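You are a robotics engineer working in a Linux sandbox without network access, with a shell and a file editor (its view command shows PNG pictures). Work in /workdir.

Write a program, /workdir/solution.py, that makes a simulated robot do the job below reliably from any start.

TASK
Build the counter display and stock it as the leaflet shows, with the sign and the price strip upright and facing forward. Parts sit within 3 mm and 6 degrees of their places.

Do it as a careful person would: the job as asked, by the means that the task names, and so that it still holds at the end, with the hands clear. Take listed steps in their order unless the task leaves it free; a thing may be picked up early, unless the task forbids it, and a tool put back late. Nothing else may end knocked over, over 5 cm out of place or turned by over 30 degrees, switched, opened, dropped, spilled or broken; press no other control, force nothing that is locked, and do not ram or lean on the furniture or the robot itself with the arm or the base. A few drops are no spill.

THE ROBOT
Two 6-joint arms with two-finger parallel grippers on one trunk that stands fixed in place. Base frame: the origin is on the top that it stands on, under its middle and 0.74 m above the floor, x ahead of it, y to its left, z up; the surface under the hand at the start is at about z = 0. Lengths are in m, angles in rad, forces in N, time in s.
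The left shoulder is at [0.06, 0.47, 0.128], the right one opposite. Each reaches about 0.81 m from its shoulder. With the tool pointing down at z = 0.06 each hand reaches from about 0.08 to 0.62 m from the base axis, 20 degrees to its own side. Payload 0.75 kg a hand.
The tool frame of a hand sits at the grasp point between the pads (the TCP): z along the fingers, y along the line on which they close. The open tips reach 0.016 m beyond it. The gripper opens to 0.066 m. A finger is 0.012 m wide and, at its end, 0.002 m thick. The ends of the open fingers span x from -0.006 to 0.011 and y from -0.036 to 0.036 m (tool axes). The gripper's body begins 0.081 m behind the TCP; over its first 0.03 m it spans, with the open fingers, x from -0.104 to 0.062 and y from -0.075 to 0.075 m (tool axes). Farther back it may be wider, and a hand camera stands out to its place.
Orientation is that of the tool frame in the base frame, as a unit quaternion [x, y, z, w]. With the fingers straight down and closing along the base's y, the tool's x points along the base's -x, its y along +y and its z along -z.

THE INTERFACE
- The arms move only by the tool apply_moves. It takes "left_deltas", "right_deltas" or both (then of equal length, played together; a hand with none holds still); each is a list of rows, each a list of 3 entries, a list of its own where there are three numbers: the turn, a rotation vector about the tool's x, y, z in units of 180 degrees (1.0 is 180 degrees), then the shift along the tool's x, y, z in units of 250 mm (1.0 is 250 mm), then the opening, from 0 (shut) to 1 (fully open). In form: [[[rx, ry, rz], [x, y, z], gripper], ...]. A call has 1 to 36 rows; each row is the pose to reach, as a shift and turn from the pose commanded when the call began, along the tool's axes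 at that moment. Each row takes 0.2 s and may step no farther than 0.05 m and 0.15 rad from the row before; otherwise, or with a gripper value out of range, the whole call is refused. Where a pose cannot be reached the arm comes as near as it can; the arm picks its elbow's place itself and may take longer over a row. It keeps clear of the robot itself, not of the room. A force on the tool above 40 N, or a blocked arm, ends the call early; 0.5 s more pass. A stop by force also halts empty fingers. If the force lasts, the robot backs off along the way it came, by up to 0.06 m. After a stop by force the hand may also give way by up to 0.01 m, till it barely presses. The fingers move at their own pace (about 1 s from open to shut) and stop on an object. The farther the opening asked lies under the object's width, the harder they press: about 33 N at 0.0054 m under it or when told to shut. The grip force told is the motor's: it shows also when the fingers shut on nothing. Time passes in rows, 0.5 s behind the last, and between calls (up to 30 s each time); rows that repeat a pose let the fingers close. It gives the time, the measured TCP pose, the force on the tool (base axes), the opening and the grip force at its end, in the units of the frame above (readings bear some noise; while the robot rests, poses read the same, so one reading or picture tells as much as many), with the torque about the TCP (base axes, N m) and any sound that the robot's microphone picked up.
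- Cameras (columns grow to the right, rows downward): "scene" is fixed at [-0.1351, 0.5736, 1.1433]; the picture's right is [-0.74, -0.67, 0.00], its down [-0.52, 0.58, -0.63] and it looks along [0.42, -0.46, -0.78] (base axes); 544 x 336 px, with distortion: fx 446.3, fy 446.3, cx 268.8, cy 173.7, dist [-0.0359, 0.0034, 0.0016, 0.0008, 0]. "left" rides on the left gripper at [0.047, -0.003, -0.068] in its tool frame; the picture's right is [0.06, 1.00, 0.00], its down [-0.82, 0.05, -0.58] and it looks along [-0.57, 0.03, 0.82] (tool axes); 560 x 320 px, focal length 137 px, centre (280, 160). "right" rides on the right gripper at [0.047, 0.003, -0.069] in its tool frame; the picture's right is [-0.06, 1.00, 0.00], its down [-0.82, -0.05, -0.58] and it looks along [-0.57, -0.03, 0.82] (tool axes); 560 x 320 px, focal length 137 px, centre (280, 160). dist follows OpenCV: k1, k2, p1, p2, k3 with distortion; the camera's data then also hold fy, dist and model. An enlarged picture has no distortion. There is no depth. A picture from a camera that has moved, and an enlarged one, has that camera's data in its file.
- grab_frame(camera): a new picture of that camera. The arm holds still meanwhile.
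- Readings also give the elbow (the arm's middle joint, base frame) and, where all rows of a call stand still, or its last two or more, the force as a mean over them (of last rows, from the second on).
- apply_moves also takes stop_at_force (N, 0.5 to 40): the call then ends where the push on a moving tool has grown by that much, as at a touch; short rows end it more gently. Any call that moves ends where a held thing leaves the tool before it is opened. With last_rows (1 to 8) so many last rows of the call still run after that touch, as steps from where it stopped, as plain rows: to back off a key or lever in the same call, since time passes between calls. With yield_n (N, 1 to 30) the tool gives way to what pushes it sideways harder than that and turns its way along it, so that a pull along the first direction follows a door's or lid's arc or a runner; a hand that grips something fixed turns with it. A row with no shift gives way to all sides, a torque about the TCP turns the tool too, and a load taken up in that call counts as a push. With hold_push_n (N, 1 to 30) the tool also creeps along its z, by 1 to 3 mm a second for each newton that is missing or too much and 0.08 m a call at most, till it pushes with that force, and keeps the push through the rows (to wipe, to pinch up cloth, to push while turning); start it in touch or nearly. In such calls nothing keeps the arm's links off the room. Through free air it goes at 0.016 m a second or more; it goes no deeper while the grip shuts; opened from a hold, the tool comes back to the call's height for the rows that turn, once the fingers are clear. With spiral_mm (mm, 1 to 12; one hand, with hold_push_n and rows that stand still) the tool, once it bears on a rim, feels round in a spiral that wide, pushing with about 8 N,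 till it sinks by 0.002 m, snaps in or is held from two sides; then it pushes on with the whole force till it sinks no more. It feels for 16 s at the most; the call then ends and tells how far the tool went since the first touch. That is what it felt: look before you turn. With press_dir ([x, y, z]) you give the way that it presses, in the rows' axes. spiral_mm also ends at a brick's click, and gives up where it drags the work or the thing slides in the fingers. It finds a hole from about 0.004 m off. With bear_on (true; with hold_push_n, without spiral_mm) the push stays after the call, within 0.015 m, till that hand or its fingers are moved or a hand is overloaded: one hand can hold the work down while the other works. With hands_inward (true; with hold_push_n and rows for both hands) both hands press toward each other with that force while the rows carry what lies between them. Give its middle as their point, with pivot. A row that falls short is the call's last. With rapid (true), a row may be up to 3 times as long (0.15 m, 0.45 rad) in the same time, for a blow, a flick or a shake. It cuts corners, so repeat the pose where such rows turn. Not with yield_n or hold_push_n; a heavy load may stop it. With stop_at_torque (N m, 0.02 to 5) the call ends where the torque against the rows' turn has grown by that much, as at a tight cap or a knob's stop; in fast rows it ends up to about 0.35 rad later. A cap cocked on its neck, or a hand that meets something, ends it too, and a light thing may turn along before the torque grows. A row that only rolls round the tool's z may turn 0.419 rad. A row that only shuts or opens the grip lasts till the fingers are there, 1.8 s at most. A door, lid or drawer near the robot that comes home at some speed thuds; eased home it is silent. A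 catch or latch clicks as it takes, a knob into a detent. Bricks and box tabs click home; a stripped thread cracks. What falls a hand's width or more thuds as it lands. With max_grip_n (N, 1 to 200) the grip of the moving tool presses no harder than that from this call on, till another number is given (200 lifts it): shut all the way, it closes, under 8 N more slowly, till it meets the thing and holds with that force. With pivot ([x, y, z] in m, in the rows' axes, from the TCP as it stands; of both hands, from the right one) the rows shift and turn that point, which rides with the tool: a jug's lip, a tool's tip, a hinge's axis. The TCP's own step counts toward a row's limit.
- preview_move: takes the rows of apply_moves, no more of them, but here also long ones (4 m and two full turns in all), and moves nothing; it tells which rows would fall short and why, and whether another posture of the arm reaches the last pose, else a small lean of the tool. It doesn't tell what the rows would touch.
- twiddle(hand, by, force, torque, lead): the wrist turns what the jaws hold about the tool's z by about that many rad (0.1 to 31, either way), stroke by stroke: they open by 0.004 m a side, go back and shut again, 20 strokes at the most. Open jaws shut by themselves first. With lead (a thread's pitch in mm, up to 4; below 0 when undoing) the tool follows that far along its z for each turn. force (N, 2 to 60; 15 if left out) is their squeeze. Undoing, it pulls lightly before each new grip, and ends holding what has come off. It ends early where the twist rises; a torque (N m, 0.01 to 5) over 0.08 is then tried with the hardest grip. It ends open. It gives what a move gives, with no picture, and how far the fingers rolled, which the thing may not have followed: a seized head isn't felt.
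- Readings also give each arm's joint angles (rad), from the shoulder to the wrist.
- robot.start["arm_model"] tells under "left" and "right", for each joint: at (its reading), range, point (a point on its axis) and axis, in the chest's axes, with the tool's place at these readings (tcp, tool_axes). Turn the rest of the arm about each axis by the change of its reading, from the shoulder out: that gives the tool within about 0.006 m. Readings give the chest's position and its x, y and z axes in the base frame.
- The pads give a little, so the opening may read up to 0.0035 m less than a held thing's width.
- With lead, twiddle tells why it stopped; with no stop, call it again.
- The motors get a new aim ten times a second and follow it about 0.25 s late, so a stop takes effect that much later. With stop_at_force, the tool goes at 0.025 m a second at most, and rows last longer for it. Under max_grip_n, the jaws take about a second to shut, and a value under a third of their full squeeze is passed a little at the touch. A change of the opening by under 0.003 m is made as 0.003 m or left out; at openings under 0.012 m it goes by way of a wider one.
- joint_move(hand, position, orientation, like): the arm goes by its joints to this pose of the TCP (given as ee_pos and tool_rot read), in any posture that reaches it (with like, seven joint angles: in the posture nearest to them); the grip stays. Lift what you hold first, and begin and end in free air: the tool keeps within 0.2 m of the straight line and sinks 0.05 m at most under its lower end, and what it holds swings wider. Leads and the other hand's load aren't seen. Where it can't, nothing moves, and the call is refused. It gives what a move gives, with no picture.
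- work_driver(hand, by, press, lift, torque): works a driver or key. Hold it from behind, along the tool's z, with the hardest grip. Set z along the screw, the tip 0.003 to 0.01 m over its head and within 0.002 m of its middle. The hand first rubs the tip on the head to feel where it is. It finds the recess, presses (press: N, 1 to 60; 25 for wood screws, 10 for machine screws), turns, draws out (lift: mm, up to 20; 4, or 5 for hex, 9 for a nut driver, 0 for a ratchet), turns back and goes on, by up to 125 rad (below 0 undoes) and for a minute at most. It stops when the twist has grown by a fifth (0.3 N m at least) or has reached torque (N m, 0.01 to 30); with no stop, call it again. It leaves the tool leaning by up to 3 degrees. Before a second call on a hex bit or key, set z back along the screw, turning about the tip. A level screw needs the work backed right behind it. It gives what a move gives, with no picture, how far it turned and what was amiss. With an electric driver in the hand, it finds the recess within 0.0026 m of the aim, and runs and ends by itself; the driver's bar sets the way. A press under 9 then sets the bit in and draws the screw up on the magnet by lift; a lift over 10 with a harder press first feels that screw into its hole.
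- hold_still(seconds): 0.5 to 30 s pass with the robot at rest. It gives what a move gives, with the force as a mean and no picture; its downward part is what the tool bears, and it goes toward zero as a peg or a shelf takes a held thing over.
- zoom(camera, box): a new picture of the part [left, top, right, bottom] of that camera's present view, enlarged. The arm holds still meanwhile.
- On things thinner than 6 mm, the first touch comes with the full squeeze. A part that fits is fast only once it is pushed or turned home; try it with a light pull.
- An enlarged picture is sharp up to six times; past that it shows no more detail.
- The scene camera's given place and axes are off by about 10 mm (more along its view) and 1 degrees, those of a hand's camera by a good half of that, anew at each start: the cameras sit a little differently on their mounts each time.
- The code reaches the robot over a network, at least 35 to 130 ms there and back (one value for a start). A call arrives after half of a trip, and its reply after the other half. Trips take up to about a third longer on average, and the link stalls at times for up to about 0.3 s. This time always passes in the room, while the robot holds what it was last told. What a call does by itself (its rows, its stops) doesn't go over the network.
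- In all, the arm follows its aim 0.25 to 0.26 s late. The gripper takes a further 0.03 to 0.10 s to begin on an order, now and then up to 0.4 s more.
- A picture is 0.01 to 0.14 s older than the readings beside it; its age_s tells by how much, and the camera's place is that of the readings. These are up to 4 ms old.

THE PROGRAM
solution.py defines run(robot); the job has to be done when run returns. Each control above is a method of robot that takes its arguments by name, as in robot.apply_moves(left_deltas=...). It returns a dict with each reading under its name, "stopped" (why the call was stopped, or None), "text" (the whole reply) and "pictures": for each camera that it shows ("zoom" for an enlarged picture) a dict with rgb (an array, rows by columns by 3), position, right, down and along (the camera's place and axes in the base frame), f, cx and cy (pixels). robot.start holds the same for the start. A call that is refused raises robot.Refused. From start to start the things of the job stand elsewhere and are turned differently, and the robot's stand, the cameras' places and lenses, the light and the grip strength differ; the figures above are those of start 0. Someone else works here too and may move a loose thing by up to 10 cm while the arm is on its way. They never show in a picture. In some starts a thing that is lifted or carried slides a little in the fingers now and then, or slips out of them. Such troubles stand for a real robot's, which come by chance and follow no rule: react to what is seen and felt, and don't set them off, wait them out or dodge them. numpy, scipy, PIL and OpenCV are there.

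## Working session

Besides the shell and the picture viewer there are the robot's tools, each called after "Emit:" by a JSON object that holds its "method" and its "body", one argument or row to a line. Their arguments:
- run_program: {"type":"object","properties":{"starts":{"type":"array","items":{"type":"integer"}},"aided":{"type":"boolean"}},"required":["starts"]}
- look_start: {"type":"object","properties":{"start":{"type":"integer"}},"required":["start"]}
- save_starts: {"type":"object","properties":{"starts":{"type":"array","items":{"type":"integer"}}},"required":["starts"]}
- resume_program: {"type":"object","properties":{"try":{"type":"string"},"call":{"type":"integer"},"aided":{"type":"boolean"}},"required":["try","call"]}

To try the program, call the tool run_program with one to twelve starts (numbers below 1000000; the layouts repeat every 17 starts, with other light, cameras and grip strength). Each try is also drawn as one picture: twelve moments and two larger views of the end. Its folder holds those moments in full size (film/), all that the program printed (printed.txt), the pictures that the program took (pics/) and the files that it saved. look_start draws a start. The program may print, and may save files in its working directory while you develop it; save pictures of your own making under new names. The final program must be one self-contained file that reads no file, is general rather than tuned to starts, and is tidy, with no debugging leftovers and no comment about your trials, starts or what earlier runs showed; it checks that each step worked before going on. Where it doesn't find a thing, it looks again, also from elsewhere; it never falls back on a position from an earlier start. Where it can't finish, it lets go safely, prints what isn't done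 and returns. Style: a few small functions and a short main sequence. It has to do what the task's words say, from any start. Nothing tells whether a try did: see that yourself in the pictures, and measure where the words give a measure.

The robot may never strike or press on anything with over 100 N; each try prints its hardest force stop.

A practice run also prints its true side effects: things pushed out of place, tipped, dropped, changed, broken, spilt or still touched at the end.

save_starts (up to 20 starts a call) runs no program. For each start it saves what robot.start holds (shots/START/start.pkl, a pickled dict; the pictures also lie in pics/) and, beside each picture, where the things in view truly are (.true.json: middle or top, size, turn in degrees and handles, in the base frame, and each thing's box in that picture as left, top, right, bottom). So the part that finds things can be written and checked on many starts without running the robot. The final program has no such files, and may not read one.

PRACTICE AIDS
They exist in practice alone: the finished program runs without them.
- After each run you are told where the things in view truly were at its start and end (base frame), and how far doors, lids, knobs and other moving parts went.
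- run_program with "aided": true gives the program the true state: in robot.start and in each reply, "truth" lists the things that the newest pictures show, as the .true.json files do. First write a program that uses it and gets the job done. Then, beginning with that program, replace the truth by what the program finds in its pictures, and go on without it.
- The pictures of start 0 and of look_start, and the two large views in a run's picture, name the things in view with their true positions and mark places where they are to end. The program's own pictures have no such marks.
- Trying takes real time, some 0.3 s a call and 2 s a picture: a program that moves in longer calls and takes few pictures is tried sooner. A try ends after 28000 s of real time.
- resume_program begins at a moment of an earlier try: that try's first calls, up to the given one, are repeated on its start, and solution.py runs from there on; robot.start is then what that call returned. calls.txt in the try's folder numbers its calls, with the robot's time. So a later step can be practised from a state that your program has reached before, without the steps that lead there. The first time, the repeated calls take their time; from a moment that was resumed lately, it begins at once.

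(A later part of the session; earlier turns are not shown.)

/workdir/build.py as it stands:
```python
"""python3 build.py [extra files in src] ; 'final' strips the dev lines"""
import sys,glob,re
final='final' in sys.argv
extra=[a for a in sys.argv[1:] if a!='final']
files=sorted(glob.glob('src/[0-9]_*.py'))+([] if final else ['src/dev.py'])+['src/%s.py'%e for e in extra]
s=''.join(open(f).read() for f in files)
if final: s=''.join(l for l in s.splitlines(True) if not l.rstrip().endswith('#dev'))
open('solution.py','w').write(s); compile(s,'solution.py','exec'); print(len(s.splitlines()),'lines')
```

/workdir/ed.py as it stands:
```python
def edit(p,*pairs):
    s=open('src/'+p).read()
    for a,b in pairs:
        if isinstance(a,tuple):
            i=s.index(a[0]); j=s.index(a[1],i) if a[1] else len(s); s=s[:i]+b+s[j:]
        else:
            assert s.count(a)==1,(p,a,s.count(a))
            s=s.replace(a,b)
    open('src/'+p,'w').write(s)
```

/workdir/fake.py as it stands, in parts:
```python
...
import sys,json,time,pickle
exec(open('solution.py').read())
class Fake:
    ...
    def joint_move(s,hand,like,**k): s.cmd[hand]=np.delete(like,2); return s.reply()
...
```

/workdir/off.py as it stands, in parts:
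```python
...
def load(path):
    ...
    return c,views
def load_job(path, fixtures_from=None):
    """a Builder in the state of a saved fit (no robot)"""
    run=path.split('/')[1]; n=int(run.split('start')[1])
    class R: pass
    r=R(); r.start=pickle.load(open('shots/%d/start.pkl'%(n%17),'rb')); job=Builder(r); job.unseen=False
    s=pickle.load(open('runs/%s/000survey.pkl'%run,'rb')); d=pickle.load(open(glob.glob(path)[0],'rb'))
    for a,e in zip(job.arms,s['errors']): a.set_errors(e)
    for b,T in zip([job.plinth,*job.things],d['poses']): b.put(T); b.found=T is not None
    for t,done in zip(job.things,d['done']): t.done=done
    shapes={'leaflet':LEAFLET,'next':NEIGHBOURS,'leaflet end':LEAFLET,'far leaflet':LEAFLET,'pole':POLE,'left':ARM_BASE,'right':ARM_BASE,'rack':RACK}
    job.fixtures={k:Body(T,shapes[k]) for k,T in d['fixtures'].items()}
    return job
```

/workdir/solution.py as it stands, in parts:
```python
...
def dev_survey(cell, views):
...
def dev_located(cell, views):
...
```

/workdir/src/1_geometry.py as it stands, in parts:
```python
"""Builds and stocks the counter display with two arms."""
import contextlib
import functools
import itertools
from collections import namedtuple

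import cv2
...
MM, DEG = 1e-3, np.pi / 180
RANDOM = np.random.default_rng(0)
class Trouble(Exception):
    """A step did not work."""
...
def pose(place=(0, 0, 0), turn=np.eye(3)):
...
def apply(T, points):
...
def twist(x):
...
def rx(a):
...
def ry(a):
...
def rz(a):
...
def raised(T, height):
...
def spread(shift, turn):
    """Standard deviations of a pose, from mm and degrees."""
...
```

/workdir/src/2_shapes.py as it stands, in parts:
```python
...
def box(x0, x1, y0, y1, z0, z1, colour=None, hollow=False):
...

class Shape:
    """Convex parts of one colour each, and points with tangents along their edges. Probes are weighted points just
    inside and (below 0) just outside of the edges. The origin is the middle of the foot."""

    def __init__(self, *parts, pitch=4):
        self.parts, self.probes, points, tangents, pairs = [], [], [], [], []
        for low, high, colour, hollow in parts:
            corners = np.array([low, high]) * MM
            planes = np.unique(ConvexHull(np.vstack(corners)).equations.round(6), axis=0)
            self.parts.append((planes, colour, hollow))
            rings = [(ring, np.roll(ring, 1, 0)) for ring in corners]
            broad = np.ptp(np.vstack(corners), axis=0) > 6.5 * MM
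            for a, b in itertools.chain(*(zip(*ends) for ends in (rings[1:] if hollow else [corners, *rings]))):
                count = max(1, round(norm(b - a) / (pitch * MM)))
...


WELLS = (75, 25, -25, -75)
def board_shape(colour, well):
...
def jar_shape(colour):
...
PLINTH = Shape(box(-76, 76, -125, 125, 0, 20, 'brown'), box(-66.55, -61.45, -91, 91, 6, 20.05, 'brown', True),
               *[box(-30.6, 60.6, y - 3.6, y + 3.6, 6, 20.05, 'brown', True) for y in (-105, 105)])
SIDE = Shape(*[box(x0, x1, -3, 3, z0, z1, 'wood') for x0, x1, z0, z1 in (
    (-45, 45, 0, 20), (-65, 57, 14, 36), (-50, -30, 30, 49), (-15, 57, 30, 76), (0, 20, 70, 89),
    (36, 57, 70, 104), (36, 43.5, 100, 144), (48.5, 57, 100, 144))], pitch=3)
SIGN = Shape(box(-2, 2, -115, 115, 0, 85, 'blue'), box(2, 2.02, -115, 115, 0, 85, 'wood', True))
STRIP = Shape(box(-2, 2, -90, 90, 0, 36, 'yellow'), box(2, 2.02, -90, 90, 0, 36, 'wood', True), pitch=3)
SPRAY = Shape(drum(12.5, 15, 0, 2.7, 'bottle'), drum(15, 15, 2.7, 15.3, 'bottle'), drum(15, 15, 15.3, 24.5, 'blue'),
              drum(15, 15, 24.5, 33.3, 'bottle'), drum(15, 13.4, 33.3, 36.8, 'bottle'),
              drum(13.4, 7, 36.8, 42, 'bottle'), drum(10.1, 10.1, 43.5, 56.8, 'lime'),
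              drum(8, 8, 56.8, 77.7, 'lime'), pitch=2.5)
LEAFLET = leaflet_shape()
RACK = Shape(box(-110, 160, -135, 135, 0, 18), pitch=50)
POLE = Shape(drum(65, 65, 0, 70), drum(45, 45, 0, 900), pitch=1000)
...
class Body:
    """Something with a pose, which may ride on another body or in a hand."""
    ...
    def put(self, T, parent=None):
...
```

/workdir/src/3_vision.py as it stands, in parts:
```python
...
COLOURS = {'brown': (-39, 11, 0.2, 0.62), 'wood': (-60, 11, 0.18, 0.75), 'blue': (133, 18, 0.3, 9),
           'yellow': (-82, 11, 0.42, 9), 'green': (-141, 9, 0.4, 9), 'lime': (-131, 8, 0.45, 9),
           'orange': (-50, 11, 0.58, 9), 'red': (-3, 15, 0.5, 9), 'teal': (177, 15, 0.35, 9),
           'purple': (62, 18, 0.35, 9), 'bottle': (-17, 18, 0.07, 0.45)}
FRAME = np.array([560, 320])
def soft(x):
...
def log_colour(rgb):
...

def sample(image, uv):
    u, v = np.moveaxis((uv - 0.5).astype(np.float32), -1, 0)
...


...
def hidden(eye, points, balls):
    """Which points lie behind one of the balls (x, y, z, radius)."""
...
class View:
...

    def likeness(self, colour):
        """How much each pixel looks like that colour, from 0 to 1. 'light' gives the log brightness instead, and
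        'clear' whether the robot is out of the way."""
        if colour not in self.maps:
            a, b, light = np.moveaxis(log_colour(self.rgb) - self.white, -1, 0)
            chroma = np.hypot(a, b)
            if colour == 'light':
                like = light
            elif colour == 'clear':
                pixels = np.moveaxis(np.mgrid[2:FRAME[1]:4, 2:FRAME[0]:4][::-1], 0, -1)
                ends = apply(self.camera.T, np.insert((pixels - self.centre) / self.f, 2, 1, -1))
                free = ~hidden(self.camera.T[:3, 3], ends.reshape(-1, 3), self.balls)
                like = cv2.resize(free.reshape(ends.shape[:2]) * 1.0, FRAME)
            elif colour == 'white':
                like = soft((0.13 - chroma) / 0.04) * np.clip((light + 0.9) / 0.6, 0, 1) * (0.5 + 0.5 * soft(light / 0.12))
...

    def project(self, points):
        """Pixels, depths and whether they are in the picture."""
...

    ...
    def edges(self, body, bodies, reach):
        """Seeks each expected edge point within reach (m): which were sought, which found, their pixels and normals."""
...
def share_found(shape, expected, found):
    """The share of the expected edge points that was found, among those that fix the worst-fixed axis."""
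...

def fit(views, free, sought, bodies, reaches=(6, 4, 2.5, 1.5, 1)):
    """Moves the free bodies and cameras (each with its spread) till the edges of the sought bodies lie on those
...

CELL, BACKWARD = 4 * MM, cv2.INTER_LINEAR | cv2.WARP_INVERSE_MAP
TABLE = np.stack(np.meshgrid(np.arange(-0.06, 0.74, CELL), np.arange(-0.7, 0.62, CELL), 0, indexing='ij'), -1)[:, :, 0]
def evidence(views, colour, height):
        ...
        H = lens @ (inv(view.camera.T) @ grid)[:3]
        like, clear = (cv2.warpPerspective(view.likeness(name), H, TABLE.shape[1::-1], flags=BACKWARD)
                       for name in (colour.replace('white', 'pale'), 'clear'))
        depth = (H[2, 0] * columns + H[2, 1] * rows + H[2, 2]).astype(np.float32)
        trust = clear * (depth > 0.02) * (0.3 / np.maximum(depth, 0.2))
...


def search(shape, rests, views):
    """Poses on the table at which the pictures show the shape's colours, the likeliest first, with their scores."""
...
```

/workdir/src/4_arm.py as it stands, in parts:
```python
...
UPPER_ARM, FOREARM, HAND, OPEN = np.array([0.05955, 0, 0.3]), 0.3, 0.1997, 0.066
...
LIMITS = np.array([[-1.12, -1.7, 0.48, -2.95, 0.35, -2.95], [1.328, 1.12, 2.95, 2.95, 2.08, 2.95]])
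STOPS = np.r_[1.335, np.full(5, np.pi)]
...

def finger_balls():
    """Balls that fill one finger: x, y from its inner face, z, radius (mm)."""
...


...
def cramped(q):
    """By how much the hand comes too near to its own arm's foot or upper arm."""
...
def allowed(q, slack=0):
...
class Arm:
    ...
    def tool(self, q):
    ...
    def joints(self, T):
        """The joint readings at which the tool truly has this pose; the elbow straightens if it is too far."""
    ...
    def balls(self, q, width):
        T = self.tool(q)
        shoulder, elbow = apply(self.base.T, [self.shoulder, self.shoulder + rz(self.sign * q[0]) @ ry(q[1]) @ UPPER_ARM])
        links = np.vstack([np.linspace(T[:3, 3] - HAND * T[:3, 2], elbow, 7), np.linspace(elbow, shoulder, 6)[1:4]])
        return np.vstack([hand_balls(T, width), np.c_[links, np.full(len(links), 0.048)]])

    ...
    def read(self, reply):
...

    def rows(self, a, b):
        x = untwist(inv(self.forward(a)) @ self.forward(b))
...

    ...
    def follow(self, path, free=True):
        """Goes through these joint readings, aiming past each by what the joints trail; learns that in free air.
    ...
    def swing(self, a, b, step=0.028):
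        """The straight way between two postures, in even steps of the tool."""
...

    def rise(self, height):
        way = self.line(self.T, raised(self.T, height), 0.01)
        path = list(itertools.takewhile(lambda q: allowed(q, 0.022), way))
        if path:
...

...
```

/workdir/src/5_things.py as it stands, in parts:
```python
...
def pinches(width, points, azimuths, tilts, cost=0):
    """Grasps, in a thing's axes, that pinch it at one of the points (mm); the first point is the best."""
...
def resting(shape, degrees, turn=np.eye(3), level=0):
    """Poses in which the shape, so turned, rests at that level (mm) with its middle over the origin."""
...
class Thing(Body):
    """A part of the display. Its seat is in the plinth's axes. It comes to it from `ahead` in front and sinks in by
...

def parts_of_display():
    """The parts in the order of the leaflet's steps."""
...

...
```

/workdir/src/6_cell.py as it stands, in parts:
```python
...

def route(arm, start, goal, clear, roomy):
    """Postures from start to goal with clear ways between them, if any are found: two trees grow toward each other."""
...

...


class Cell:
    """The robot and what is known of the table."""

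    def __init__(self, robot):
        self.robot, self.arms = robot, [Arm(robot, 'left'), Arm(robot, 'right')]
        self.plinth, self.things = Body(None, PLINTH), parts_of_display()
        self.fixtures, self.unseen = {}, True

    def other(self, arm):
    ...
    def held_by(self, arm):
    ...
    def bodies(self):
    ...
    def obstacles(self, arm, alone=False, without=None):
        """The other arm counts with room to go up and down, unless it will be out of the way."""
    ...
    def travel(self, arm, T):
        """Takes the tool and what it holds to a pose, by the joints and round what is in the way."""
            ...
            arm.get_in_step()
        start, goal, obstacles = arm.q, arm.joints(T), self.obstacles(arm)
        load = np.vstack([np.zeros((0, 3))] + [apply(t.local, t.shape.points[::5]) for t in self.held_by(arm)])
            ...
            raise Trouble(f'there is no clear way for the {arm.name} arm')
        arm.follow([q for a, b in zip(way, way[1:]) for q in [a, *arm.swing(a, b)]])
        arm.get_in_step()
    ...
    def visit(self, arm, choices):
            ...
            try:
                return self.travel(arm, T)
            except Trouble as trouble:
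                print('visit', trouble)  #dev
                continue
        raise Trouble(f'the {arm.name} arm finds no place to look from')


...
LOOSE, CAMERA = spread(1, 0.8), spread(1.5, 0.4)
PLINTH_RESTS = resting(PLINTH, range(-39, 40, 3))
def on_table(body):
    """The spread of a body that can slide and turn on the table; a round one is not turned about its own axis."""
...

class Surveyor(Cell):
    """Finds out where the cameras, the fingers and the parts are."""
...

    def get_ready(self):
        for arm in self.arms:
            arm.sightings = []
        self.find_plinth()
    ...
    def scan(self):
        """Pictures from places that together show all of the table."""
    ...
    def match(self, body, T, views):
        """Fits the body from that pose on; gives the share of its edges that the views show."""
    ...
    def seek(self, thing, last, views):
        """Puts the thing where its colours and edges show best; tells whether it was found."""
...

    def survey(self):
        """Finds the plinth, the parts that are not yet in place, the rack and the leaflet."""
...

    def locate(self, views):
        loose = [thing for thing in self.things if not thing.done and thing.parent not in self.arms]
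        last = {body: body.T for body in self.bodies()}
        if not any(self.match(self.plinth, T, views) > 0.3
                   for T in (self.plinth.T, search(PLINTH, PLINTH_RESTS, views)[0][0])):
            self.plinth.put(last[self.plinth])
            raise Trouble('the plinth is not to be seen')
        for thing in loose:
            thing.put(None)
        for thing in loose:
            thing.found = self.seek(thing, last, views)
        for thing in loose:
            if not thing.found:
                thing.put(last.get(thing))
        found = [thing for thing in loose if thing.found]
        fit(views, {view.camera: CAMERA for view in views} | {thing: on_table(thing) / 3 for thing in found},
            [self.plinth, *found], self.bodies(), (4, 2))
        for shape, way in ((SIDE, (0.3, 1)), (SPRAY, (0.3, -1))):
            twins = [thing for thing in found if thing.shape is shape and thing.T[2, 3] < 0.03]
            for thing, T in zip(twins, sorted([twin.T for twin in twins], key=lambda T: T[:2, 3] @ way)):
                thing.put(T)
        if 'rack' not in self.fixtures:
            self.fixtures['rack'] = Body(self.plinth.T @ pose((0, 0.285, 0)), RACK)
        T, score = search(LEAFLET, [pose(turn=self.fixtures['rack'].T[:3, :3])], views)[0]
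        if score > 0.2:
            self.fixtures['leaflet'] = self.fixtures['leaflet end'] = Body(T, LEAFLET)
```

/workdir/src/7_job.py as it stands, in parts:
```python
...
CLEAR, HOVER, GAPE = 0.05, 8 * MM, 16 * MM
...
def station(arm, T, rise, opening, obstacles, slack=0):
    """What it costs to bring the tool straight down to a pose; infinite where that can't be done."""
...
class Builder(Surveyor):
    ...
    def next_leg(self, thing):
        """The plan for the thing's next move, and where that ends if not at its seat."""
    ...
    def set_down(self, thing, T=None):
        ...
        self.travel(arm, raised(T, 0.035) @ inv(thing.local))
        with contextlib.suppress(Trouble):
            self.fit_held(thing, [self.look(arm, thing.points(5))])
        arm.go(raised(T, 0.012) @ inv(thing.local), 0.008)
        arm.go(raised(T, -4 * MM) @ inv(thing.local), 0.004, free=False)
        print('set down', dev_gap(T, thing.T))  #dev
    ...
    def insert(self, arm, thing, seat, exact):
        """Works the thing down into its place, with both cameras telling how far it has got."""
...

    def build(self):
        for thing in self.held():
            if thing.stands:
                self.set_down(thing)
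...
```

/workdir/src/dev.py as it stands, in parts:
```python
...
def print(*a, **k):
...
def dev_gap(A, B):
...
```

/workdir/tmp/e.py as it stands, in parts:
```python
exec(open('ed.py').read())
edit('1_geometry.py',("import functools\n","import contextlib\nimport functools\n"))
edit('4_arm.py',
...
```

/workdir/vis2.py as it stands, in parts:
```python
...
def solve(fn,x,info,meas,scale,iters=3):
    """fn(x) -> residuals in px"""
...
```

View /workdir/runs/024_start1/film.png

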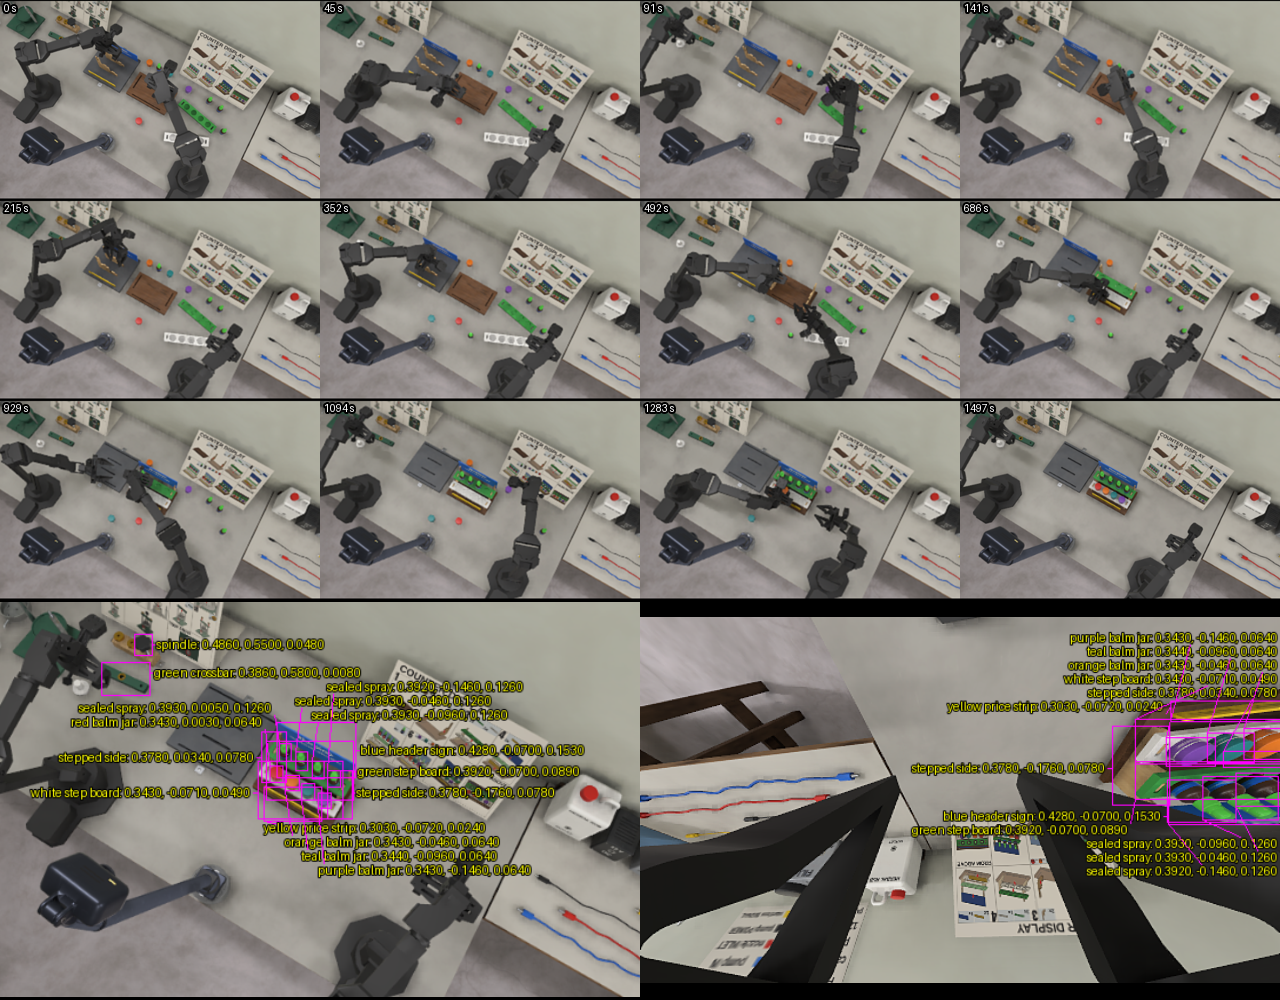

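```bash
cd /workdir && cp -r src old/src_6
awk 'length>120 && !/#dev$/ {print FILENAME": "FNR": "length": "$0}' src/[0-9]_*.py; python3 -m pyflakes --version 2>/dev/null; python3 -m pycodestyle --version 2>/dev/null; python3 - <<'E'
import ast,subprocess,glob
s=''.join(l for f in sorted(glob.glob('src/[0-9]_*.py')) for l in open(f) if not l.rstrip().endswith('#dev'))
t=ast.parse(s); print(len(s.splitlines()))
for n in ast.walk(t):
    if isinstance(n,ast.FunctionDef) and n.end_lineno-n.lineno>20: print(n.name,n.end_lineno-n.lineno+1)
print([n.name for n in ast.walk(t) if isinstance(n,(ast.FunctionDef,ast.ClassDef)) and not ast.get_docstring(n) and n.end_lineno-n.lineno>3])
E
```

```text
src/2_shapes.py: 34: 122:                     pairs += [(p - 2 * MM * outward, p + 6 * MM * outward, tangents[-1], colour) for p in points[-count:]]
src/3_vision.py: 39: 125:         near = np.flatnonzero(norm(np.cross(body.shape.centre - eye, ways), axis=1) < body.shape.radius * norm(ways, axis=1))
src/3_vision.py: 81: 123:                 like = soft((0.13 - chroma) / 0.04) * np.clip((light + 0.9) / 0.6, 0, 1) * (0.5 + 0.5 * soft(light / 0.12))
src/3_vision.py: 168: 127:                 pull = np.c_[normal * view.f, -((uv - view.centre) * normal).sum(1)] / depth[:, None] @ view.camera.T[:3, :3].T
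src/4_arm.py: 9: 123: ERRORS = np.r_[np.full(6, 0.03), spread(np.array([40, 40, 6]), np.array([0.6, 0.6, 4])), spread(np.array([7, 7, 12]), 0.6)]
src/4_arm.py: 19: 123:         balls += [(2.7 - 0.04 * back + x, outer - radius, z, radius) for x in np.linspace(radius - wide, wide - radius, 4)]
src/4_arm.py: 53: 122:     return (q > LIMITS[0] - slack).all() and (q < np.minimum(LIMITS[1] + slack, STOPS)).all() and cramped(q) < 0.2 * slack
src/4_arm.py: 98: 121:         lift = np.arctan2(norm(wrist[:2]), wrist[2]) - np.arctan2(FOREARM * np.sin(bend), upper + FOREARM * np.cos(bend))
src/4_arm.py: 105: 122:         shoulder, elbow = apply(self.base.T, [self.shoulder, self.shoulder + rz(self.sign * q[0]) @ ry(q[1]) @ UPPER_ARM])
src/4_arm.py: 125: 121:         """By how much the joints stay behind their aim, going up and going down; the shoulder's grows with the reach."""
src/4_arm.py: 133: 128:             self.read(self.robot.joint_move(hand=self.name, position=T[:3, 3].tolist(), like=np.insert(self.aim, 2, 0).tolist(),
src/5_things.py: 63: 121:         rests = [resting(SIDE, 90 + square, level=4)] + [resting(SIDE, range(0, 360, 6), rx(a * DEG)) for a in (90, -90)]
src/5_things.py: 78: 129:         return Thing(name, shape, seat, 9, pinches(width, [(0, 0, height)], (0,), tilts), rests, all_round, [shelf], ahead=ahead)
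src/6_cell.py: 104: 122:             way = route(arm, start, goal, functools.partial(clear, growth), lambda q: allowed(q) and gaps(q).min() > room)
src/7_job.py: 166: 124:         costs = [station(arm, T @ grasp, CLEAR, OPEN, obstacles) + 0.2 * norm(arm.joints(T @ grasp) - arm.q) for T in spots]
1464
fit 30
parts_of_display 34
__init__ 23
likeness 26
edges 22
travel 29
locate 26
insert 25
['run', '__init__', '__init__', 'balls', 'rise', '__init__', 'side', 'board', '__init__', 'get_ready', 'locate', 'build', 'clear']
```

```bash
cd /workdir && python3 - <<'E'
exec(open('ed.py').read())
edit('1_geometry.py',
('"""Builds and stocks the counter display with two arms."""\n',
'''"""Builds and stocks the counter display with two arms.

The arms first calibrate themselves on the plinth and survey the table. Each part is then picked up, carried and
worked into its seat, with both hand cameras telling where it is. After any trouble the table is surveyed anew.
"""
'''))
edit('2_shapes.py',
(("class Shape:","WELLS = "),
'''def edge_points(corners, hollow, pitch):
    """Evenly spaced points, with their tangents, along a part's edges; of a hollow part only its rim."""
    low, high = ((ring, np.roll(ring, 1, 0)) for ring in corners)
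    for a, b in itertools.chain(*(zip(*ends) for ends in ([high] if hollow else [corners, low, high]))):
        count = max(1, round(norm(b - a) / pitch))
        yield from ((a + (b - a) * (k + 0.5) / count, (b - a) / norm(b - a)) for k in range(count))


class Shape:
    """Convex parts of one colour each, and points with tangents along their edges. Probes are weighted points just
    inside and (below 0) just outside of the edges. The origin is the middle of the foot."""

    def __init__(self, *parts, pitch=4):
        self.parts, self.probes, edges, pairs = [], [], [], []
        for low, high, colour, hollow in parts:
            corners = np.array([low, high]) * MM
            planes = np.unique(ConvexHull(np.vstack(corners)).equations.round(6), axis=0)
            broad = np.ptp(np.vstack(corners), axis=0) > 6.5 * MM
            self.parts.append((planes, colour, hollow))
            for point, tangent in edge_points(corners, hollow, pitch * MM):
                edges.append((point, tangent))
                if colour not in (None, 'bottle') and broad[2] and not hollow:
                    outward = planes[np.abs(planes @ [*point, 1]) < 1e-5, :3].sum(0) * broad
                    pairs.append((point - 2 * MM * outward, point + 6 * MM * outward, tangent, colour))
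        self.points, self.tangents = np.array(edges).swapaxes(0, 1)
        self.centre = (self.points.min(0) + self.points.max(0)) / 2
        self.radius = norm(self.points - self.centre, axis=1).max() + 3 * MM
        self.add_probes([pair for pair in pairs if self.is_outside(pair[1])])

    def is_outside(self, point):
        return all((planes @ [*point, 1]).max() > 0 for planes, _, _ in self.parts)

    def add_probes(self, pairs):
        """Keeps some of the pairs of points astride the edges; those on edges of a rare direction weigh more."""
        pairs = pairs[::len(pairs) // 90 + 1]
        for inside, outside, tangent, colour in pairs:
            weight = sum((tangent @ pair[2]) ** 2 for pair in pairs) ** -0.5
            self.probes += [(inside, colour, weight), (outside, colour, -weight)]


'''),
("""RACK = Shape(""","""
# room to keep clear of: the rack, the camera's pole, the arms' feet, the next work places, the table before its survey
RACK = Shape("""))
edit('3_vision.py',
("""        near = np.flatnonzero(norm(np.cross(body.shape.centre - eye, ways), axis=1) < body.shape.radius * norm(ways, axis=1))
""","""        wide = norm(np.cross(body.shape.centre - eye, ways), axis=1) / norm(ways, axis=1)
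        near = np.flatnonzero(wide < body.shape.radius)
"""),
("""def sample(image, uv):""",'''def colour_map(image, colour):
    """How much each pixel of a white-balanced log colour image looks like that colour, from 0 to 1. 'pale' is what
    is whiter than the table round it; 'light' gives the log brightness instead."""
    a, b, light = np.moveaxis(image, -1, 0)
    chroma = np.hypot(a, b)
    grey = soft((0.13 - chroma) / 0.04)
    if colour == 'light':
        return light
    if colour == 'white':
        return grey * np.clip((light + 0.9) / 0.6, 0, 1) * (0.5 + 0.5 * soft(light / 0.12))
    if colour == 'pale':
        grey *= soft((light + 0.5) / 0.1)
        around = cv2.blur(grey * light, (61, 61)) / (cv2.blur(grey, (61, 61)) + 1e-3)
        return grey * soft((light - around - 0.12) / 0.05)
    hue, width, least, most = COLOURS[colour]
    off = (np.arctan2(b, a) / DEG - hue + 180) % 360 - 180
    like = soft((chroma / least - 1) * 4) * soft((1 - chroma / most) * 8) / (1 + (off / width) ** 4)
    return like * (soft((-0.6 - light) / 0.2) if colour == 'bottle' else soft((light + 2.3) / 0.3))


def sample(image, uv):'''),
(("    def likeness(self, colour):","    def project(self, points):"),
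'''    def likeness(self, colour):
        if colour not in self.maps:
            self.maps[colour] = colour_map(log_colour(self.rgb) - self.white, colour).astype(np.float32)
        return self.maps[colour]

    @functools.cached_property
    def clear(self):
        """For each pixel, whether the robot is out of the way."""
        pixels = np.moveaxis(np.mgrid[2:FRAME[1]:4, 2:FRAME[0]:4][::-1], 0, -1)
        ends = apply(self.camera.T, np.insert((pixels - self.centre) / self.f, 2, 1, -1))
        free = ~hidden(self.camera.T[:3, 3], ends.reshape(-1, 3), self.balls)
        return cv2.resize(free.reshape(ends.shape[:2]) * 1.0, FRAME).astype(np.float32)

'''),
("""        like, clear = (cv2.warpPerspective(view.likeness(name), H, TABLE.shape[1::-1], flags=BACKWARD)
                       for name in (colour.replace('white', 'pale'), 'clear'))
""","""        like, clear = (cv2.warpPerspective(image, H, TABLE.shape[1::-1], flags=BACKWARD)
                       for image in (view.likeness(colour.replace('white', 'pale')), view.clear))
"""),
(("def fit(views, free","CELL, BACKWARD"),
'''def edge_misses(view, body, found, pixels, normal, free):
    """How far the body's edge points lie off the edges found for them (pixels), their depths, and how the misses
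    grow as each of the free bodies moves."""
    points = apply(body.T, body.shape.points[found])
    uv, depth, _ = view.project(points)
    pull = np.c_[normal * view.f, -((uv - view.centre) * normal).sum(1)] / depth[:, None] @ view.camera.T[:3, :3].T
    J = np.zeros((len(points), 6 * len(free)))
    for owner, sign in ((view.camera, -1), (body, 1), (body.parent, 1)):
        if owner in free:
            own, first = sign * pull @ owner.T[:3, :3], 6 * list(free).index(owner)
            J[:, first:first + 6] = np.c_[own, np.cross(apply(inv(owner.T), points), own)]
    return ((uv - pixels) * normal).sum(1), depth, J


def fit(views, free, sought, bodies, reaches):
    """Moves the free bodies and cameras (each with its spread) till the edges of the sought bodies lie on those in
    the pictures, seeking them within each reach (mm) in turn. Gives the share of each sought body's edges that was
    found, and the covariance."""
    prior = np.diag(1 / np.concatenate(list(free.values())) ** 2)
    moved = np.zeros(len(prior))
    for reach in reaches:
        matches = [(view, body, *view.edges(body, bodies, reach * MM)) for view in views for body in sought]
        for _ in range(4):
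            H, g, tally = prior.copy(), prior @ moved, {body: ([], []) for body in sought}
            for view, body, expected, found, pixels, normal in matches:
                miss, depth, J = edge_misses(view, body, found, pixels, normal, free)
                scale = np.maximum(0.6, reach * MM * view.f / depth / 3)
                weight = 1 / (scale * (1 + (miss / scale) ** 2)) ** 2
                H, g = H + J.T @ (weight[:, None] * J), g + J.T @ (weight * miss)
                tally[body][0].extend(expected)
                tally[body][1].extend(found[np.abs(miss) < 1.3 * scale])
            step = -np.linalg.solve(H, g)
            moved += step
            for body, x in zip(free, step.reshape(-1, 6)):
                body.local = body.local @ twist(x)
    return {body: share_found(body.shape, *tally[body]) for body in sought}, inv(H)


'''))
edit('4_arm.py',
(("ERRORS = ","def finger_balls"),'''# how far the joints' zeros, the arm's base and the camera's mount may be off
ERRORS = np.r_[np.full(6, 0.03), spread((40, 40, 6), (0.6, 0.6, 4)), spread((7, 7, 12), 0.6)]


'''),
("""        balls += [(2.7 - 0.04 * back + x, outer - radius, z, radius) for x in np.linspace(radius - wide, wide - radius, 4)]
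""","""        across = 2.7 - 0.04 * back + np.linspace(radius - wide, wide - radius, 4)
        balls += [(x, outer - radius, z, radius) for x in across]
"""),
("""    return (q > LIMITS[0] - slack).all() and (q < np.minimum(LIMITS[1] + slack, STOPS)).all() and cramped(q) < 0.2 * slack
""","""    in_range = (q > LIMITS[0] - slack) & (q < np.minimum(LIMITS[1] + slack, STOPS))
    return in_range.all() and cramped(q) < 0.2 * slack
"""),
("""        lift = np.arctan2(norm(wrist[:2]), wrist[2]) - np.arctan2(FOREARM * np.sin(bend), upper + FOREARM * np.cos(bend))
""","""        lift = np.arctan2(norm(wrist[:2]), wrist[2]) - np.arctan2(np.sin(bend), upper / FOREARM + np.cos(bend))
"""),
("""        T = self.tool(q)
        shoulder, elbow = apply(self.base.T, [self.shoulder, self.shoulder + rz(self.sign * q[0]) @ ry(q[1]) @ UPPER_ARM])
""","""        \"\"\"Balls that fill the hand and the links in this posture.\"\"\"
        T, upper = self.tool(q), rz(self.sign * q[0]) @ ry(q[1]) @ UPPER_ARM
        shoulder, elbow = apply(self.base.T, [self.shoulder, self.shoulder + upper])
"""),
('"""By how much the joints stay behind their aim, going up and going down; the shoulder\'s grows with the reach."""',
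 '"""By how much the joints trail their aim, going up and going down; the shoulder\'s grows with the reach."""'),
(("""        try:
            self.read(self.robot.joint_move""","    def rows(self"),
'''        place, turn = T[:3, 3].tolist(), Rotation.from_matrix(T[:3, :3]).as_quat().tolist()
        with contextlib.suppress(self.robot.Refused):
            self.read(self.robot.joint_move(hand=self.name, position=place, orientation=turn,
                                            like=np.insert(self.aim, 2, 0).tolist()))
            self.in_step = True

'''),
("""    def rise(self, height):
""","""    def rise(self, height):
        \"\"\"Goes straight up, as far as the joints allow.\"\"\"
"""))
edit('5_things.py',
(("def parts_of_display():",None),
'''TILTS, ALL_ROUND, SQUARE = range(-60, 61, 10), range(0, 360, 10), np.arange(-9, 10, 3)


def side_part(name, y):
    """A stepped side; it has some play in its slot, so the hand may lean a little as it takes it."""
    grasps = pinches(6, [(8, 0, 60), (-3, 0, 50), (16, 0, 48)], (0, 180), range(-55, 56, 5))
    play = [pose(turn=rx(a * DEG)) for a in (-3.5, 3.5)]
    grasps += [grasp._replace(lean=T, cost=grasp.cost + 0.25) for grasp in grasps for T in play]
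    lying = [resting(SIDE, range(0, 360, 6), rx(a * DEG)) for a in (90, -90)]
    return Thing(f'{name} side', SIDE, (15, y, 6), 14, grasps, [resting(SIDE, 90 + SQUARE, level=4), *lying])


def board_part(colour, well, x, z, sides):
    """A step board, held across its width or else by the wall between its middle wells."""
    shape, grasps = board_shape(colour, well), pinches(48, [(0, 0, 10.5)], (90,), range(-40, 41, 5))
    grasps += pinches(52 - 2 * well, [(0, 0, 13)], (0,), range(-40, 41, 5), cost=2)
    rests = [resting(shape, range(0, 180, 3))]
    return Thing(f'{colour} board', shape, (x, 0, z), 13, grasps, rests, (0, 180), sides, ahead=8)


def plate_part(name, shape, seat, depth, points, **more):
    rests = [resting(shape, SQUARE, level=4), resting(shape, range(0, 180, 3), ry(90 * DEG))]
    return Thing(name, shape, seat, depth, pinches(4, points, (90, 270), TILTS), rests, **more)


def stock_part(name, shape, seat, width, height, board, ahead):
    rests = [resting(shape, (0,)), resting(shape, ALL_ROUND, ry(90 * DEG))]
    grasps = pinches(width, [(0, 0, height)], (0,), TILTS)
    return Thing(name, shape, seat, 9, grasps, rests, ALL_ROUND, [board], ahead=ahead)


def parts_of_display():
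    """The parts in the order of the leaflet's steps."""
    sides = [side_part('right', -105), side_part('left', 105)]
    white, green = board_part('white', 19, -25, 42, sides), board_part('green', 16, 25, 82, sides)
    strip = plate_part('price strip', STRIP, (-64, 0, 6), 14, [(0, 0, 34), (0, 30, 34)], drop=7, ahead=3)
    sign = plate_part('sign', SIGN, (61, 0, 110), 40, [(0, y, 76) for y in (0, 25, 50, 75)], supports=sides,
                      drop=2, slides=True)
    sprays = [stock_part('spray', SPRAY, (25, y, 87), 30, 28, green, 0) for y in WELLS]
    jars = [stock_part(f'{colour} jar', jar_shape(colour), (-25, y, 47), 36, 25, white, 3)
            for colour, y in zip(('red', 'orange', 'teal', 'purple'), WELLS)]
    return [*sides, white, green, strip, sign, *sprays, *jars]
'''))
edit('6_cell.py',
(("def route(arm","class Cell:"),
'''class Passage:
    """An arm's way, with what it holds, from where it is to a pose."""

    def __init__(self, arm, held, T, obstacles):
        self.arm, self.obstacles, self.start, self.goal = arm, obstacles, arm.q, arm.joints(T)
        self.load = np.vstack([np.zeros((0, 3))] + [apply(thing.local, thing.shape.points[::5]) for thing in held])
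        self.ends = np.array([arm.T[:3, 3], T[:3, 3]])
        rooms = self.gaps(self.start), self.gaps(self.goal)
        self.rooms = np.array([np.minimum(room, max(room.min(), 7 * MM)) for room in rooms]) - 1.5 * MM

    def gaps(self, q):
        carried = np.c_[apply(self.arm.tool(q), self.load), np.zeros(len(self.load))]
        return self.obstacles.gaps(np.vstack([self.arm.balls(q, self.arm.width), carried]))

    def clear(self, a, b, growth):
        """Whether the swing between two postures leaves room enough; the need grows from the passage's ends on."""
        for q in RANDOM.permutation(self.arm.swing(a, b, 0.008)[:-1]):
            away = norm(self.arm.tool(q)[:3, 3] - self.ends, axis=1, keepdims=True)
            needed = np.minimum((self.rooms + growth * away).min(0), 0.02)
            if not allowed(q, 0.022 * (away.min() < 0.05)) or (self.gaps(q) < needed).any():
                return False
        return True

    def detours(self, room):
        """Random postures with that much room, ever farther off the straight way."""
        for reach in np.linspace(0.02, 0.32, 1000):
            share = np.clip(RANDOM.uniform(-0.3, 1.3), 0, 1)
            T = raised(self.arm.tool(self.start + (self.goal - self.start) * share), RANDOM.uniform(0, 4 * reach))
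            q = self.arm.joints(T @ twist(RANDOM.normal(0, np.repeat([reach / 2, reach * 2], 3))))
            if allowed(q) and self.gaps(q).min() > room:
                yield q

    def route(self, growth, room):
        """Postures with clear swings between them, if any are found: two trees grow toward each other."""
        def link(tree, q):
            nearest = sorted(tree, key=lambda way: len(way) + norm(way[-1] - q))[:4]
            return next((way + [q] for way in nearest if self.clear(way[-1], q, growth)), None)

        if self.clear(self.start, self.goal, growth):
            return [self.start, self.goal]
        trees = [[self.start]], [[self.goal]]
        for q in self.detours(room):
            links = [link(tree, q) for tree in trees]
            if all(links):
                return links[0] + links[1][-2::-1]
            for tree, way in zip(trees, links):
                tree += [way] * bool(way)


'''),
(("""        start, goal, obstacles = arm.q, arm.joints(T), self.obstacles(arm)""","""        arm.follow([q for a, b in zip(way"""),
'''        passage = Passage(arm, self.held_by(arm), T, self.obstacles(arm))
        way = passage.route(0.12, 0.025) or passage.route(0.03, 0.012)
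        if not way:
            raise Trouble(f'there is no clear way for the {arm.name} arm')
'''),
("""            try:
                return self.travel(arm, T)
            except Trouble as trouble:
                print('visit', trouble)  #dev
                continue
""","""            with contextlib.suppress(Trouble):
                return self.travel(arm, T)
            print('visit failed')  #dev
"""),
("""        self.plinth, self.things = Body(None, PLINTH), parts_of_display()
""","""        self.plinth, self.things = Body(None, PLINTH), parts_of_display()
        self.sign = next(thing for thing in self.things if thing.shape is SIGN)
"""),
("""    def get_ready(self):
""","""    def get_ready(self):
        \"\"\"Finds the plinth and calibrates both arms on it.\"\"\"
"""),
(("    def survey(self):",None),
'''    def locate(self, views):
        """Finds the plinth and the parts that are not yet in place; a part that does not show is marked so."""
        loose = [thing for thing in self.things if not thing.done and thing.parent not in self.arms]
        last = {body: body.T for body in self.bodies()}
        if not any(self.match(self.plinth, T, views) > 0.3
                   for T in (self.plinth.T, search(PLINTH, PLINTH_RESTS, views)[0][0])):
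            self.plinth.put(last[self.plinth])
            raise Trouble('the plinth is not to be seen')
        for thing in loose:
            thing.put(None)
        for thing in loose:
            thing.found = self.seek(thing, last, views)
        for thing in loose:
            if not thing.found:
                thing.put(last.get(thing))
        found = [thing for thing in loose if thing.found]
        fit(views, {view.camera: CAMERA for view in views} | {thing: on_table(thing) / 3 for thing in found},
            [self.plinth, *found], self.bodies(), (4, 2))
        share_out(found, SIDE, (0.3, 1))
        share_out(found, SPRAY, (0.3, -1))

    def locate_fixtures(self, views):
        """The rack is where the sign stands at first; the leaflet is known by its drawings."""
        if 'rack' not in self.fixtures and self.sign.found:
            self.fixtures['rack'] = Body(self.sign.T, RACK)
        T, score = search(LEAFLET, [self.fixtures['next'].T * [1, 1, 1, 0] + np.diag([0, 0, 0, 1])], views)[0]
        if score > 0.2:
            self.fixtures['leaflet'] = self.fixtures['leaflet end'] = Body(T, LEAFLET)

    def survey(self):
        views = self.scan()
        dev_survey(self, views)  #dev
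        self.locate(views)
        self.locate_fixtures(views)
        dev_located(self, views)  #dev
'''),
("[self.fixtures['next'].T * [1, 1, 1, 0] + np.diag([0, 0, 0, 1])]","[pose(turn=self.fixtures['leaflet'].T[:3, :3])]"),
("""class Surveyor(Cell):""",'''def share_out(things, shape, way):
    """Lets the like things of that shape take each other's places, so that they stand in their order along a way."""
    twins = [thing for thing in things if thing.shape is shape and thing.T[2, 3] < 0.03]
    for thing, T in zip(twins, sorted([twin.T for twin in twins], key=lambda T: T[:2, 3] @ way)):
        thing.put(T)


class Surveyor(Cell):'''))
edit('2_shapes.py',("RACK = Shape(box(-110, 160, -135, 135, 0, 18), pitch=50)","RACK = Shape(box(-235, 35, -135, 135, -4, 14), pitch=50)"))
edit('7_job.py',
("""    def __init__(self, robot):
        super().__init__(robot)
        self.sign = next(thing for thing in self.things if thing.shape is SIGN)

""",""),
("""        costs = [station(arm, T @ grasp, CLEAR, OPEN, obstacles) + 0.2 * norm(arm.joints(T @ grasp) - arm.q) for T in spots]
""","""        tools = [T @ grasp for T in spots]
        costs = [station(arm, T, CLEAR, OPEN, obstacles) + 0.2 * norm(arm.joints(T) - arm.q) for T in tools]
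"""),
("""    def build(self):
""","""    def build(self):
        \"\"\"Installs what is left to do, in the leaflet's order, and reviews the display.\"\"\"
"""))
E
cp solution.py tmp/sol_024.py; python3 build.py && awk 'length>120 && !/#dev$/ {print FILENAME": "FNR": "length": "$0}' src/[0-9]_*.py; grep -n "fit(" src/*.py | grep -v "def " | cut -c1-170; grep -h "  at sign" runs/024*/log.txt | head -20; python3 - <<'E'
import pickle,glob,numpy as np
for p in sorted(glob.glob('runs/024*/001pick.pkl')):
    d=pickle.load(open(p,'rb')); T=d['poses'][6]; P=d['poses'][0]
    print(p,(np.linalg.inv(P)@T)[:3,3].round(4), np.degrees(np.arctan2((np.linalg.inv(P)@T)[1,0],1)).round(1), np.degrees(T[2,0]).round(2), (np.linalg.inv(P)@d['fixtures']['rack'])[:3,3].round(3))
E
```

```text
1624 lines
src/6_cell.py:214:            share, covariance = fit([view], {view.camera: spread(15, 4)}, [self.plinth], [self.plinth],
src/6_cell.py:281:        return fit(views, {body: on_table(body)}, [body], self.bodies(), (9, 5, 3))[0][body]
src/6_cell.py:312:        fit(views, {view.camera: CAMERA for view in views} | {thing: on_table(thing) / 3 for thing in found},
src/7_job.py:119:            share, _ = fit([view], {thing: on_table(thing)}, [thing], self.bodies(), reaches)
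src/7_job.py:226:            share, _ = fit(views, around | {pinch: SLIDE, thing: LOOSE}, [thing, *sought], self.bodies(),
src/7_job.py:326:        share, _ = fit(views, around | {thing: 2 * LOOSE}, [thing, *[body for body in around if body.shape]],
src/7_job.py:351:        share, _ = fit(views, free, [self.plinth, *placed], self.bodies(), (6, 4, 2.5, 1.5))
 281   at sign (array([0.125, 0.286, 0.046]), 'up 1.00')
 910   at sign (array([0.133, 0.292, 0.046]), 'up 1.00')
 212   at sign (array([0.126, 0.286, 0.047]), 'up 1.00')
 275   at sign (array([0.126, 0.286, 0.047]), 'up 1.00')
 269   at sign (array([0.122, 0.289, 0.046]), 'up 1.00')
 274   at sign (array([0.126, 0.285, 0.047]), 'up 1.00')
 221   at sign (array([0.126, 0.286, 0.047]), 'up 1.00')
 267   at sign (array([0.125, 0.286, 0.047]), 'up 1.00')
 242   at sign (array([0.126, 0.286, 0.046]), 'up 1.00')
 184   at sign (array([0.125, 0.286, 0.047]), 'up 1.00')
 281   at sign (array([0.125, 0.285, 0.047]), 'up 1.00')
 301   at sign (array([0.126, 0.287, 0.044]), 'up 1.00')
 219   at sign (array([0.125, 0.285, 0.048]), 'up 1.00')
runs/024_start1/001pick.pkl [0.1254 0.2861 0.0038] 0.0 -0.01 [0.    0.285 0.   ]
runs/024_start57/001pick.pkl [0.1258 0.286  0.0041] 0.0 0.1 [0.    0.285 0.   ]
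runs/024_start68/001pick.pkl [0.1256 0.2861 0.0041] -0.2 -0.03 [ 0.     0.285 -0.   ]
runs/024_start70/001pick.pkl [0.122  0.2887 0.0032] -4.8 0.01 [0.    0.285 0.   ]
runs/024_start71/001pick.pkl [0.1257 0.2855 0.0041] -0.0 0.04 [0.    0.285 0.   ]
runs/024_start74/001pick.pkl [0.1261 0.2863 0.0042] 0.0 0.04 [ 0.     0.285 -0.   ]
runs/024_start75/001pick.pkl [0.1246 0.2866 0.0048] -0.0 -0.19 [0.    0.285 0.   ]
runs/024_start77/001pick.pkl [0.1255 0.2857 0.0034] 0.0 -0.06 [-0.     0.285  0.   ]
runs/024_start8/001pick.pkl [0.1253 0.2858 0.0043] -0.1 0.06 [ 0.     0.285 -0.   ]
runs/024_start80/001pick.pkl [0.1255 0.2855 0.0046] -0.1 0.02 [0.    0.285 0.   ]
runs/024_start83/001pick.pkl [0.1264 0.287  0.0017] -0.0 0.01 [-0.     0.285  0.   ]
runs/024_start89/001pick.pkl [0.1252 0.2856 0.0054] -0.1 0.12 [0.    0.285 0.   ]
```

```bash
cd /workdir && python3 - <<'E'
exec(open('ed.py').read())
edit('6_cell.py',("self.fixtures['rack'] = Body(self.sign.T, RACK)","self.fixtures['rack'] = Body(pose(self.sign.T[:3, 3], self.plinth.T[:3, :3]), RACK)"))
E
python3 build.py && cat > tmp/eq.py <<'E'
import numpy as np
res=[]
for path in ('tmp/sol_024.py','solution.py'):
    g={}; exec(open('off.py').read().replace("open('solution.py')","open('%s')"%path),g)
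    out=[]
    for t in g['parts_of_display']()+[g['Body'](None,g['PLINTH'])]:
        out+= [t.shape.points,t.shape.tangents,np.array([[*p,w] for p,c,w in t.shape.probes])]
        if hasattr(t,'grasps'): out+=[np.array([x.T@x.lean*x.cost*x.width for x in t.grasps]),np.array(sum(t.rests,[])),t.seat*t.depth+t.drop+t.ahead]
    c,views,sought=g['load']('runs/024_start1/020fit.pkl')
    share,cov=g['fit'](views,{v.camera:g['CAMERA'] for v in views}|{b:g['LOOSE'] for b in sought},sought,c.bodies(),(6,3,1))
    out+=[np.array(list(share.values())),cov*1e6]+[b.T for b in sought]
    c,views,_=g['load']('runs/024_start1/000survey.pkl')
    for k in (2,7,10): out+=[np.array([T*s for T,s in g['search'](c.things[k].shape,c.things[k].rests[0],views)])]
    job=g['load_job']('runs/024_start1/020fit.pkl'); out+=[job.arms[1].joints(job.arms[1].T),job.arms[1].balls(job.arms[1].q,0.03),g['ERRORS']]
    res.append(out)
print(len(res[0]),max(np.abs(a-b).max() for a,b in zip(*res)))
E
python3 - < tmp/eq.py; (timeout 560 python3 - 1 < fake.py 2>&1 | tail -30)
```

```text
1624 lines
START 1
== purple jar right 1.3 direct inf tilt -20 [ 0.  0. 25.] [0.142 0.017 0.   ]
== orange jar left 1.35 direct 1.35 tilt -30 [ 0.  0. 25.] None
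== red jar left 0.16 direct 0.16 tilt -20 [ 0.  0. 25.] None
== spray right 0.34 direct 0.34 tilt -30 [ 0.  0. 28.] None
== spray right 0.33 direct 0.33 tilt -30 [ 0.  0. 28.] None
== spray right 0.64 direct 0.64 tilt 20 [ 0.  0. 28.] None
== spray right 1.32 direct 3.58 tilt -30 [ 0.  0. 28.] [ 0.121 -0.209  0.   ]
== right side left 1.29 direct 1.73 tilt -15 [ 8.  0. 60.] [0.381 0.035 0.006]
== right side right 0.25 direct 0.25 tilt -35 [ 8.  0. 60.] None
== left side left 0.04 direct 0.04 tilt -15 [ 8.  0. 60.] None
== white board right 0.32 direct 0.32 tilt 0 [ 0.  0. 10.] None
== green board right 0.33 direct 0.33 tilt 0 [ 0.  0. 10.] None
== price strip left 1.63 direct 1.63 tilt -20 [ 0.  0. 34.] None
== sign left 0.68 direct 0.68 tilt -50 [ 0. 25. 76.] None
== spray right 0.16 direct 0.16 tilt -30 [ 0.  0. 28.] None
== spray right 0.64 direct 0.64 tilt 20 [ 0.  0. 28.] None
== spray right 0.33 direct 0.33 tilt -30 [ 0.  0. 28.] None
== spray right 0.34 direct 0.34 tilt -30 [ 0.  0. 28.] None
== red jar left 0.16 direct 0.16 tilt -20 [ 0.  0. 25.] None
== orange jar left 1.35 direct 1.35 tilt -30 [ 0.  0. 25.] None
Trouble: neither arm can take the teal jar to its place
Trouble: neither arm can take the teal jar to its place
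Trouble: neither arm can take the teal jar to its place
Trouble: neither arm can take the teal jar to its place
Trouble: neither arm can take the teal jar to its place
Trouble: neither arm can take the teal jar to its place
== purple jar right 0.16 direct 0.16 tilt -20 [ 0.  0. 25.] None
Not done: the teal jar is not in its place.
calls 429 rows 5554 cpu 446Traceback (most recent call last):
  File "<stdin>", line 9, in <module>
  File "<string>", line 9, in load
IndexError: list index out of range
```

```bash
cd /workdir && ls runs/024_start1/*fit.pkl | sed -n '8,12p'; F=$(ls runs/024_start1/*fit.pkl | sed -n '12p'); sed -i "s#runs/024_start1/020fit.pkl#$F#g" tmp/eq.py; python3 - < tmp/eq.py; grep -h "leaflet" runs/024*/log.txt | tr '\n' ' '; grep "== teal" runs/024_start1/log.txt; python3 - <<'E'
exec(open('off.py').read())
job=load_job('runs/024_start1/001pick.pkl'); del job.fixtures['rack']
c,views,_=load('runs/024_start1/000survey.pkl')
old=job.fixtures['leaflet'].T
job.locate_fixtures(views); print(dev_gap(old,job.fixtures['leaflet'].T), (inv(job.plinth.T)@job.fixtures['rack'].T)[:3,3])
job.next_leg(job.things[-2])
E
```

```text
runs/024_start1/017fit.pkl
runs/024_start1/018fit.pkl
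runs/024_start1/022fit.pkl
runs/024_start1/023fit.pkl
runs/024_start1/024fit.pkl
97 0.0
 281   leaflet [ 0.173 -0.281]  827    truth press leaflet [0.636, 0.57, 0.133] -90.0 0 [0.0, 0.265]  910   leaflet [ 0.181 -0.292]  212   leaflet [ 0.176 -0.328]  275   leaflet [ 0.184 -0.299]  269   leaflet [ 0.184 -0.308]  274   leaflet [ 0.168 -0.305]  221   leaflet [ 0.176 -0.328]  267   leaflet [ 0.18  -0.324]  242   leaflet [ 0.172 -0.3  ]  184   leaflet [ 0.181 -0.327]  281   leaflet [ 0.17  -0.275]  301   leaflet [ 0.172 -0.3  ]  219   leaflet [ 0.13 -0.36]  291 == teal jar right 1.36 direct inf tilt -20 [ 0.  0. 25.] [ 0.134  0.038 -0.001]
 911 == teal jar right 0.26 direct 0.26 tilt -30 [ 0.  0. 25.] None
1523 == teal jar right 0.29 direct 0.29 tilt -40 [ 0.  0. 25.] None
[3.6 -8.2 -0.0 | -0.0 0.0 -0.0] [0.125 0.286 0.004]
== teal jar right 1.37 direct 4.04 tilt -20 [ 0.  0. 25.] [ 0.209  0.009 -0.   ]
```

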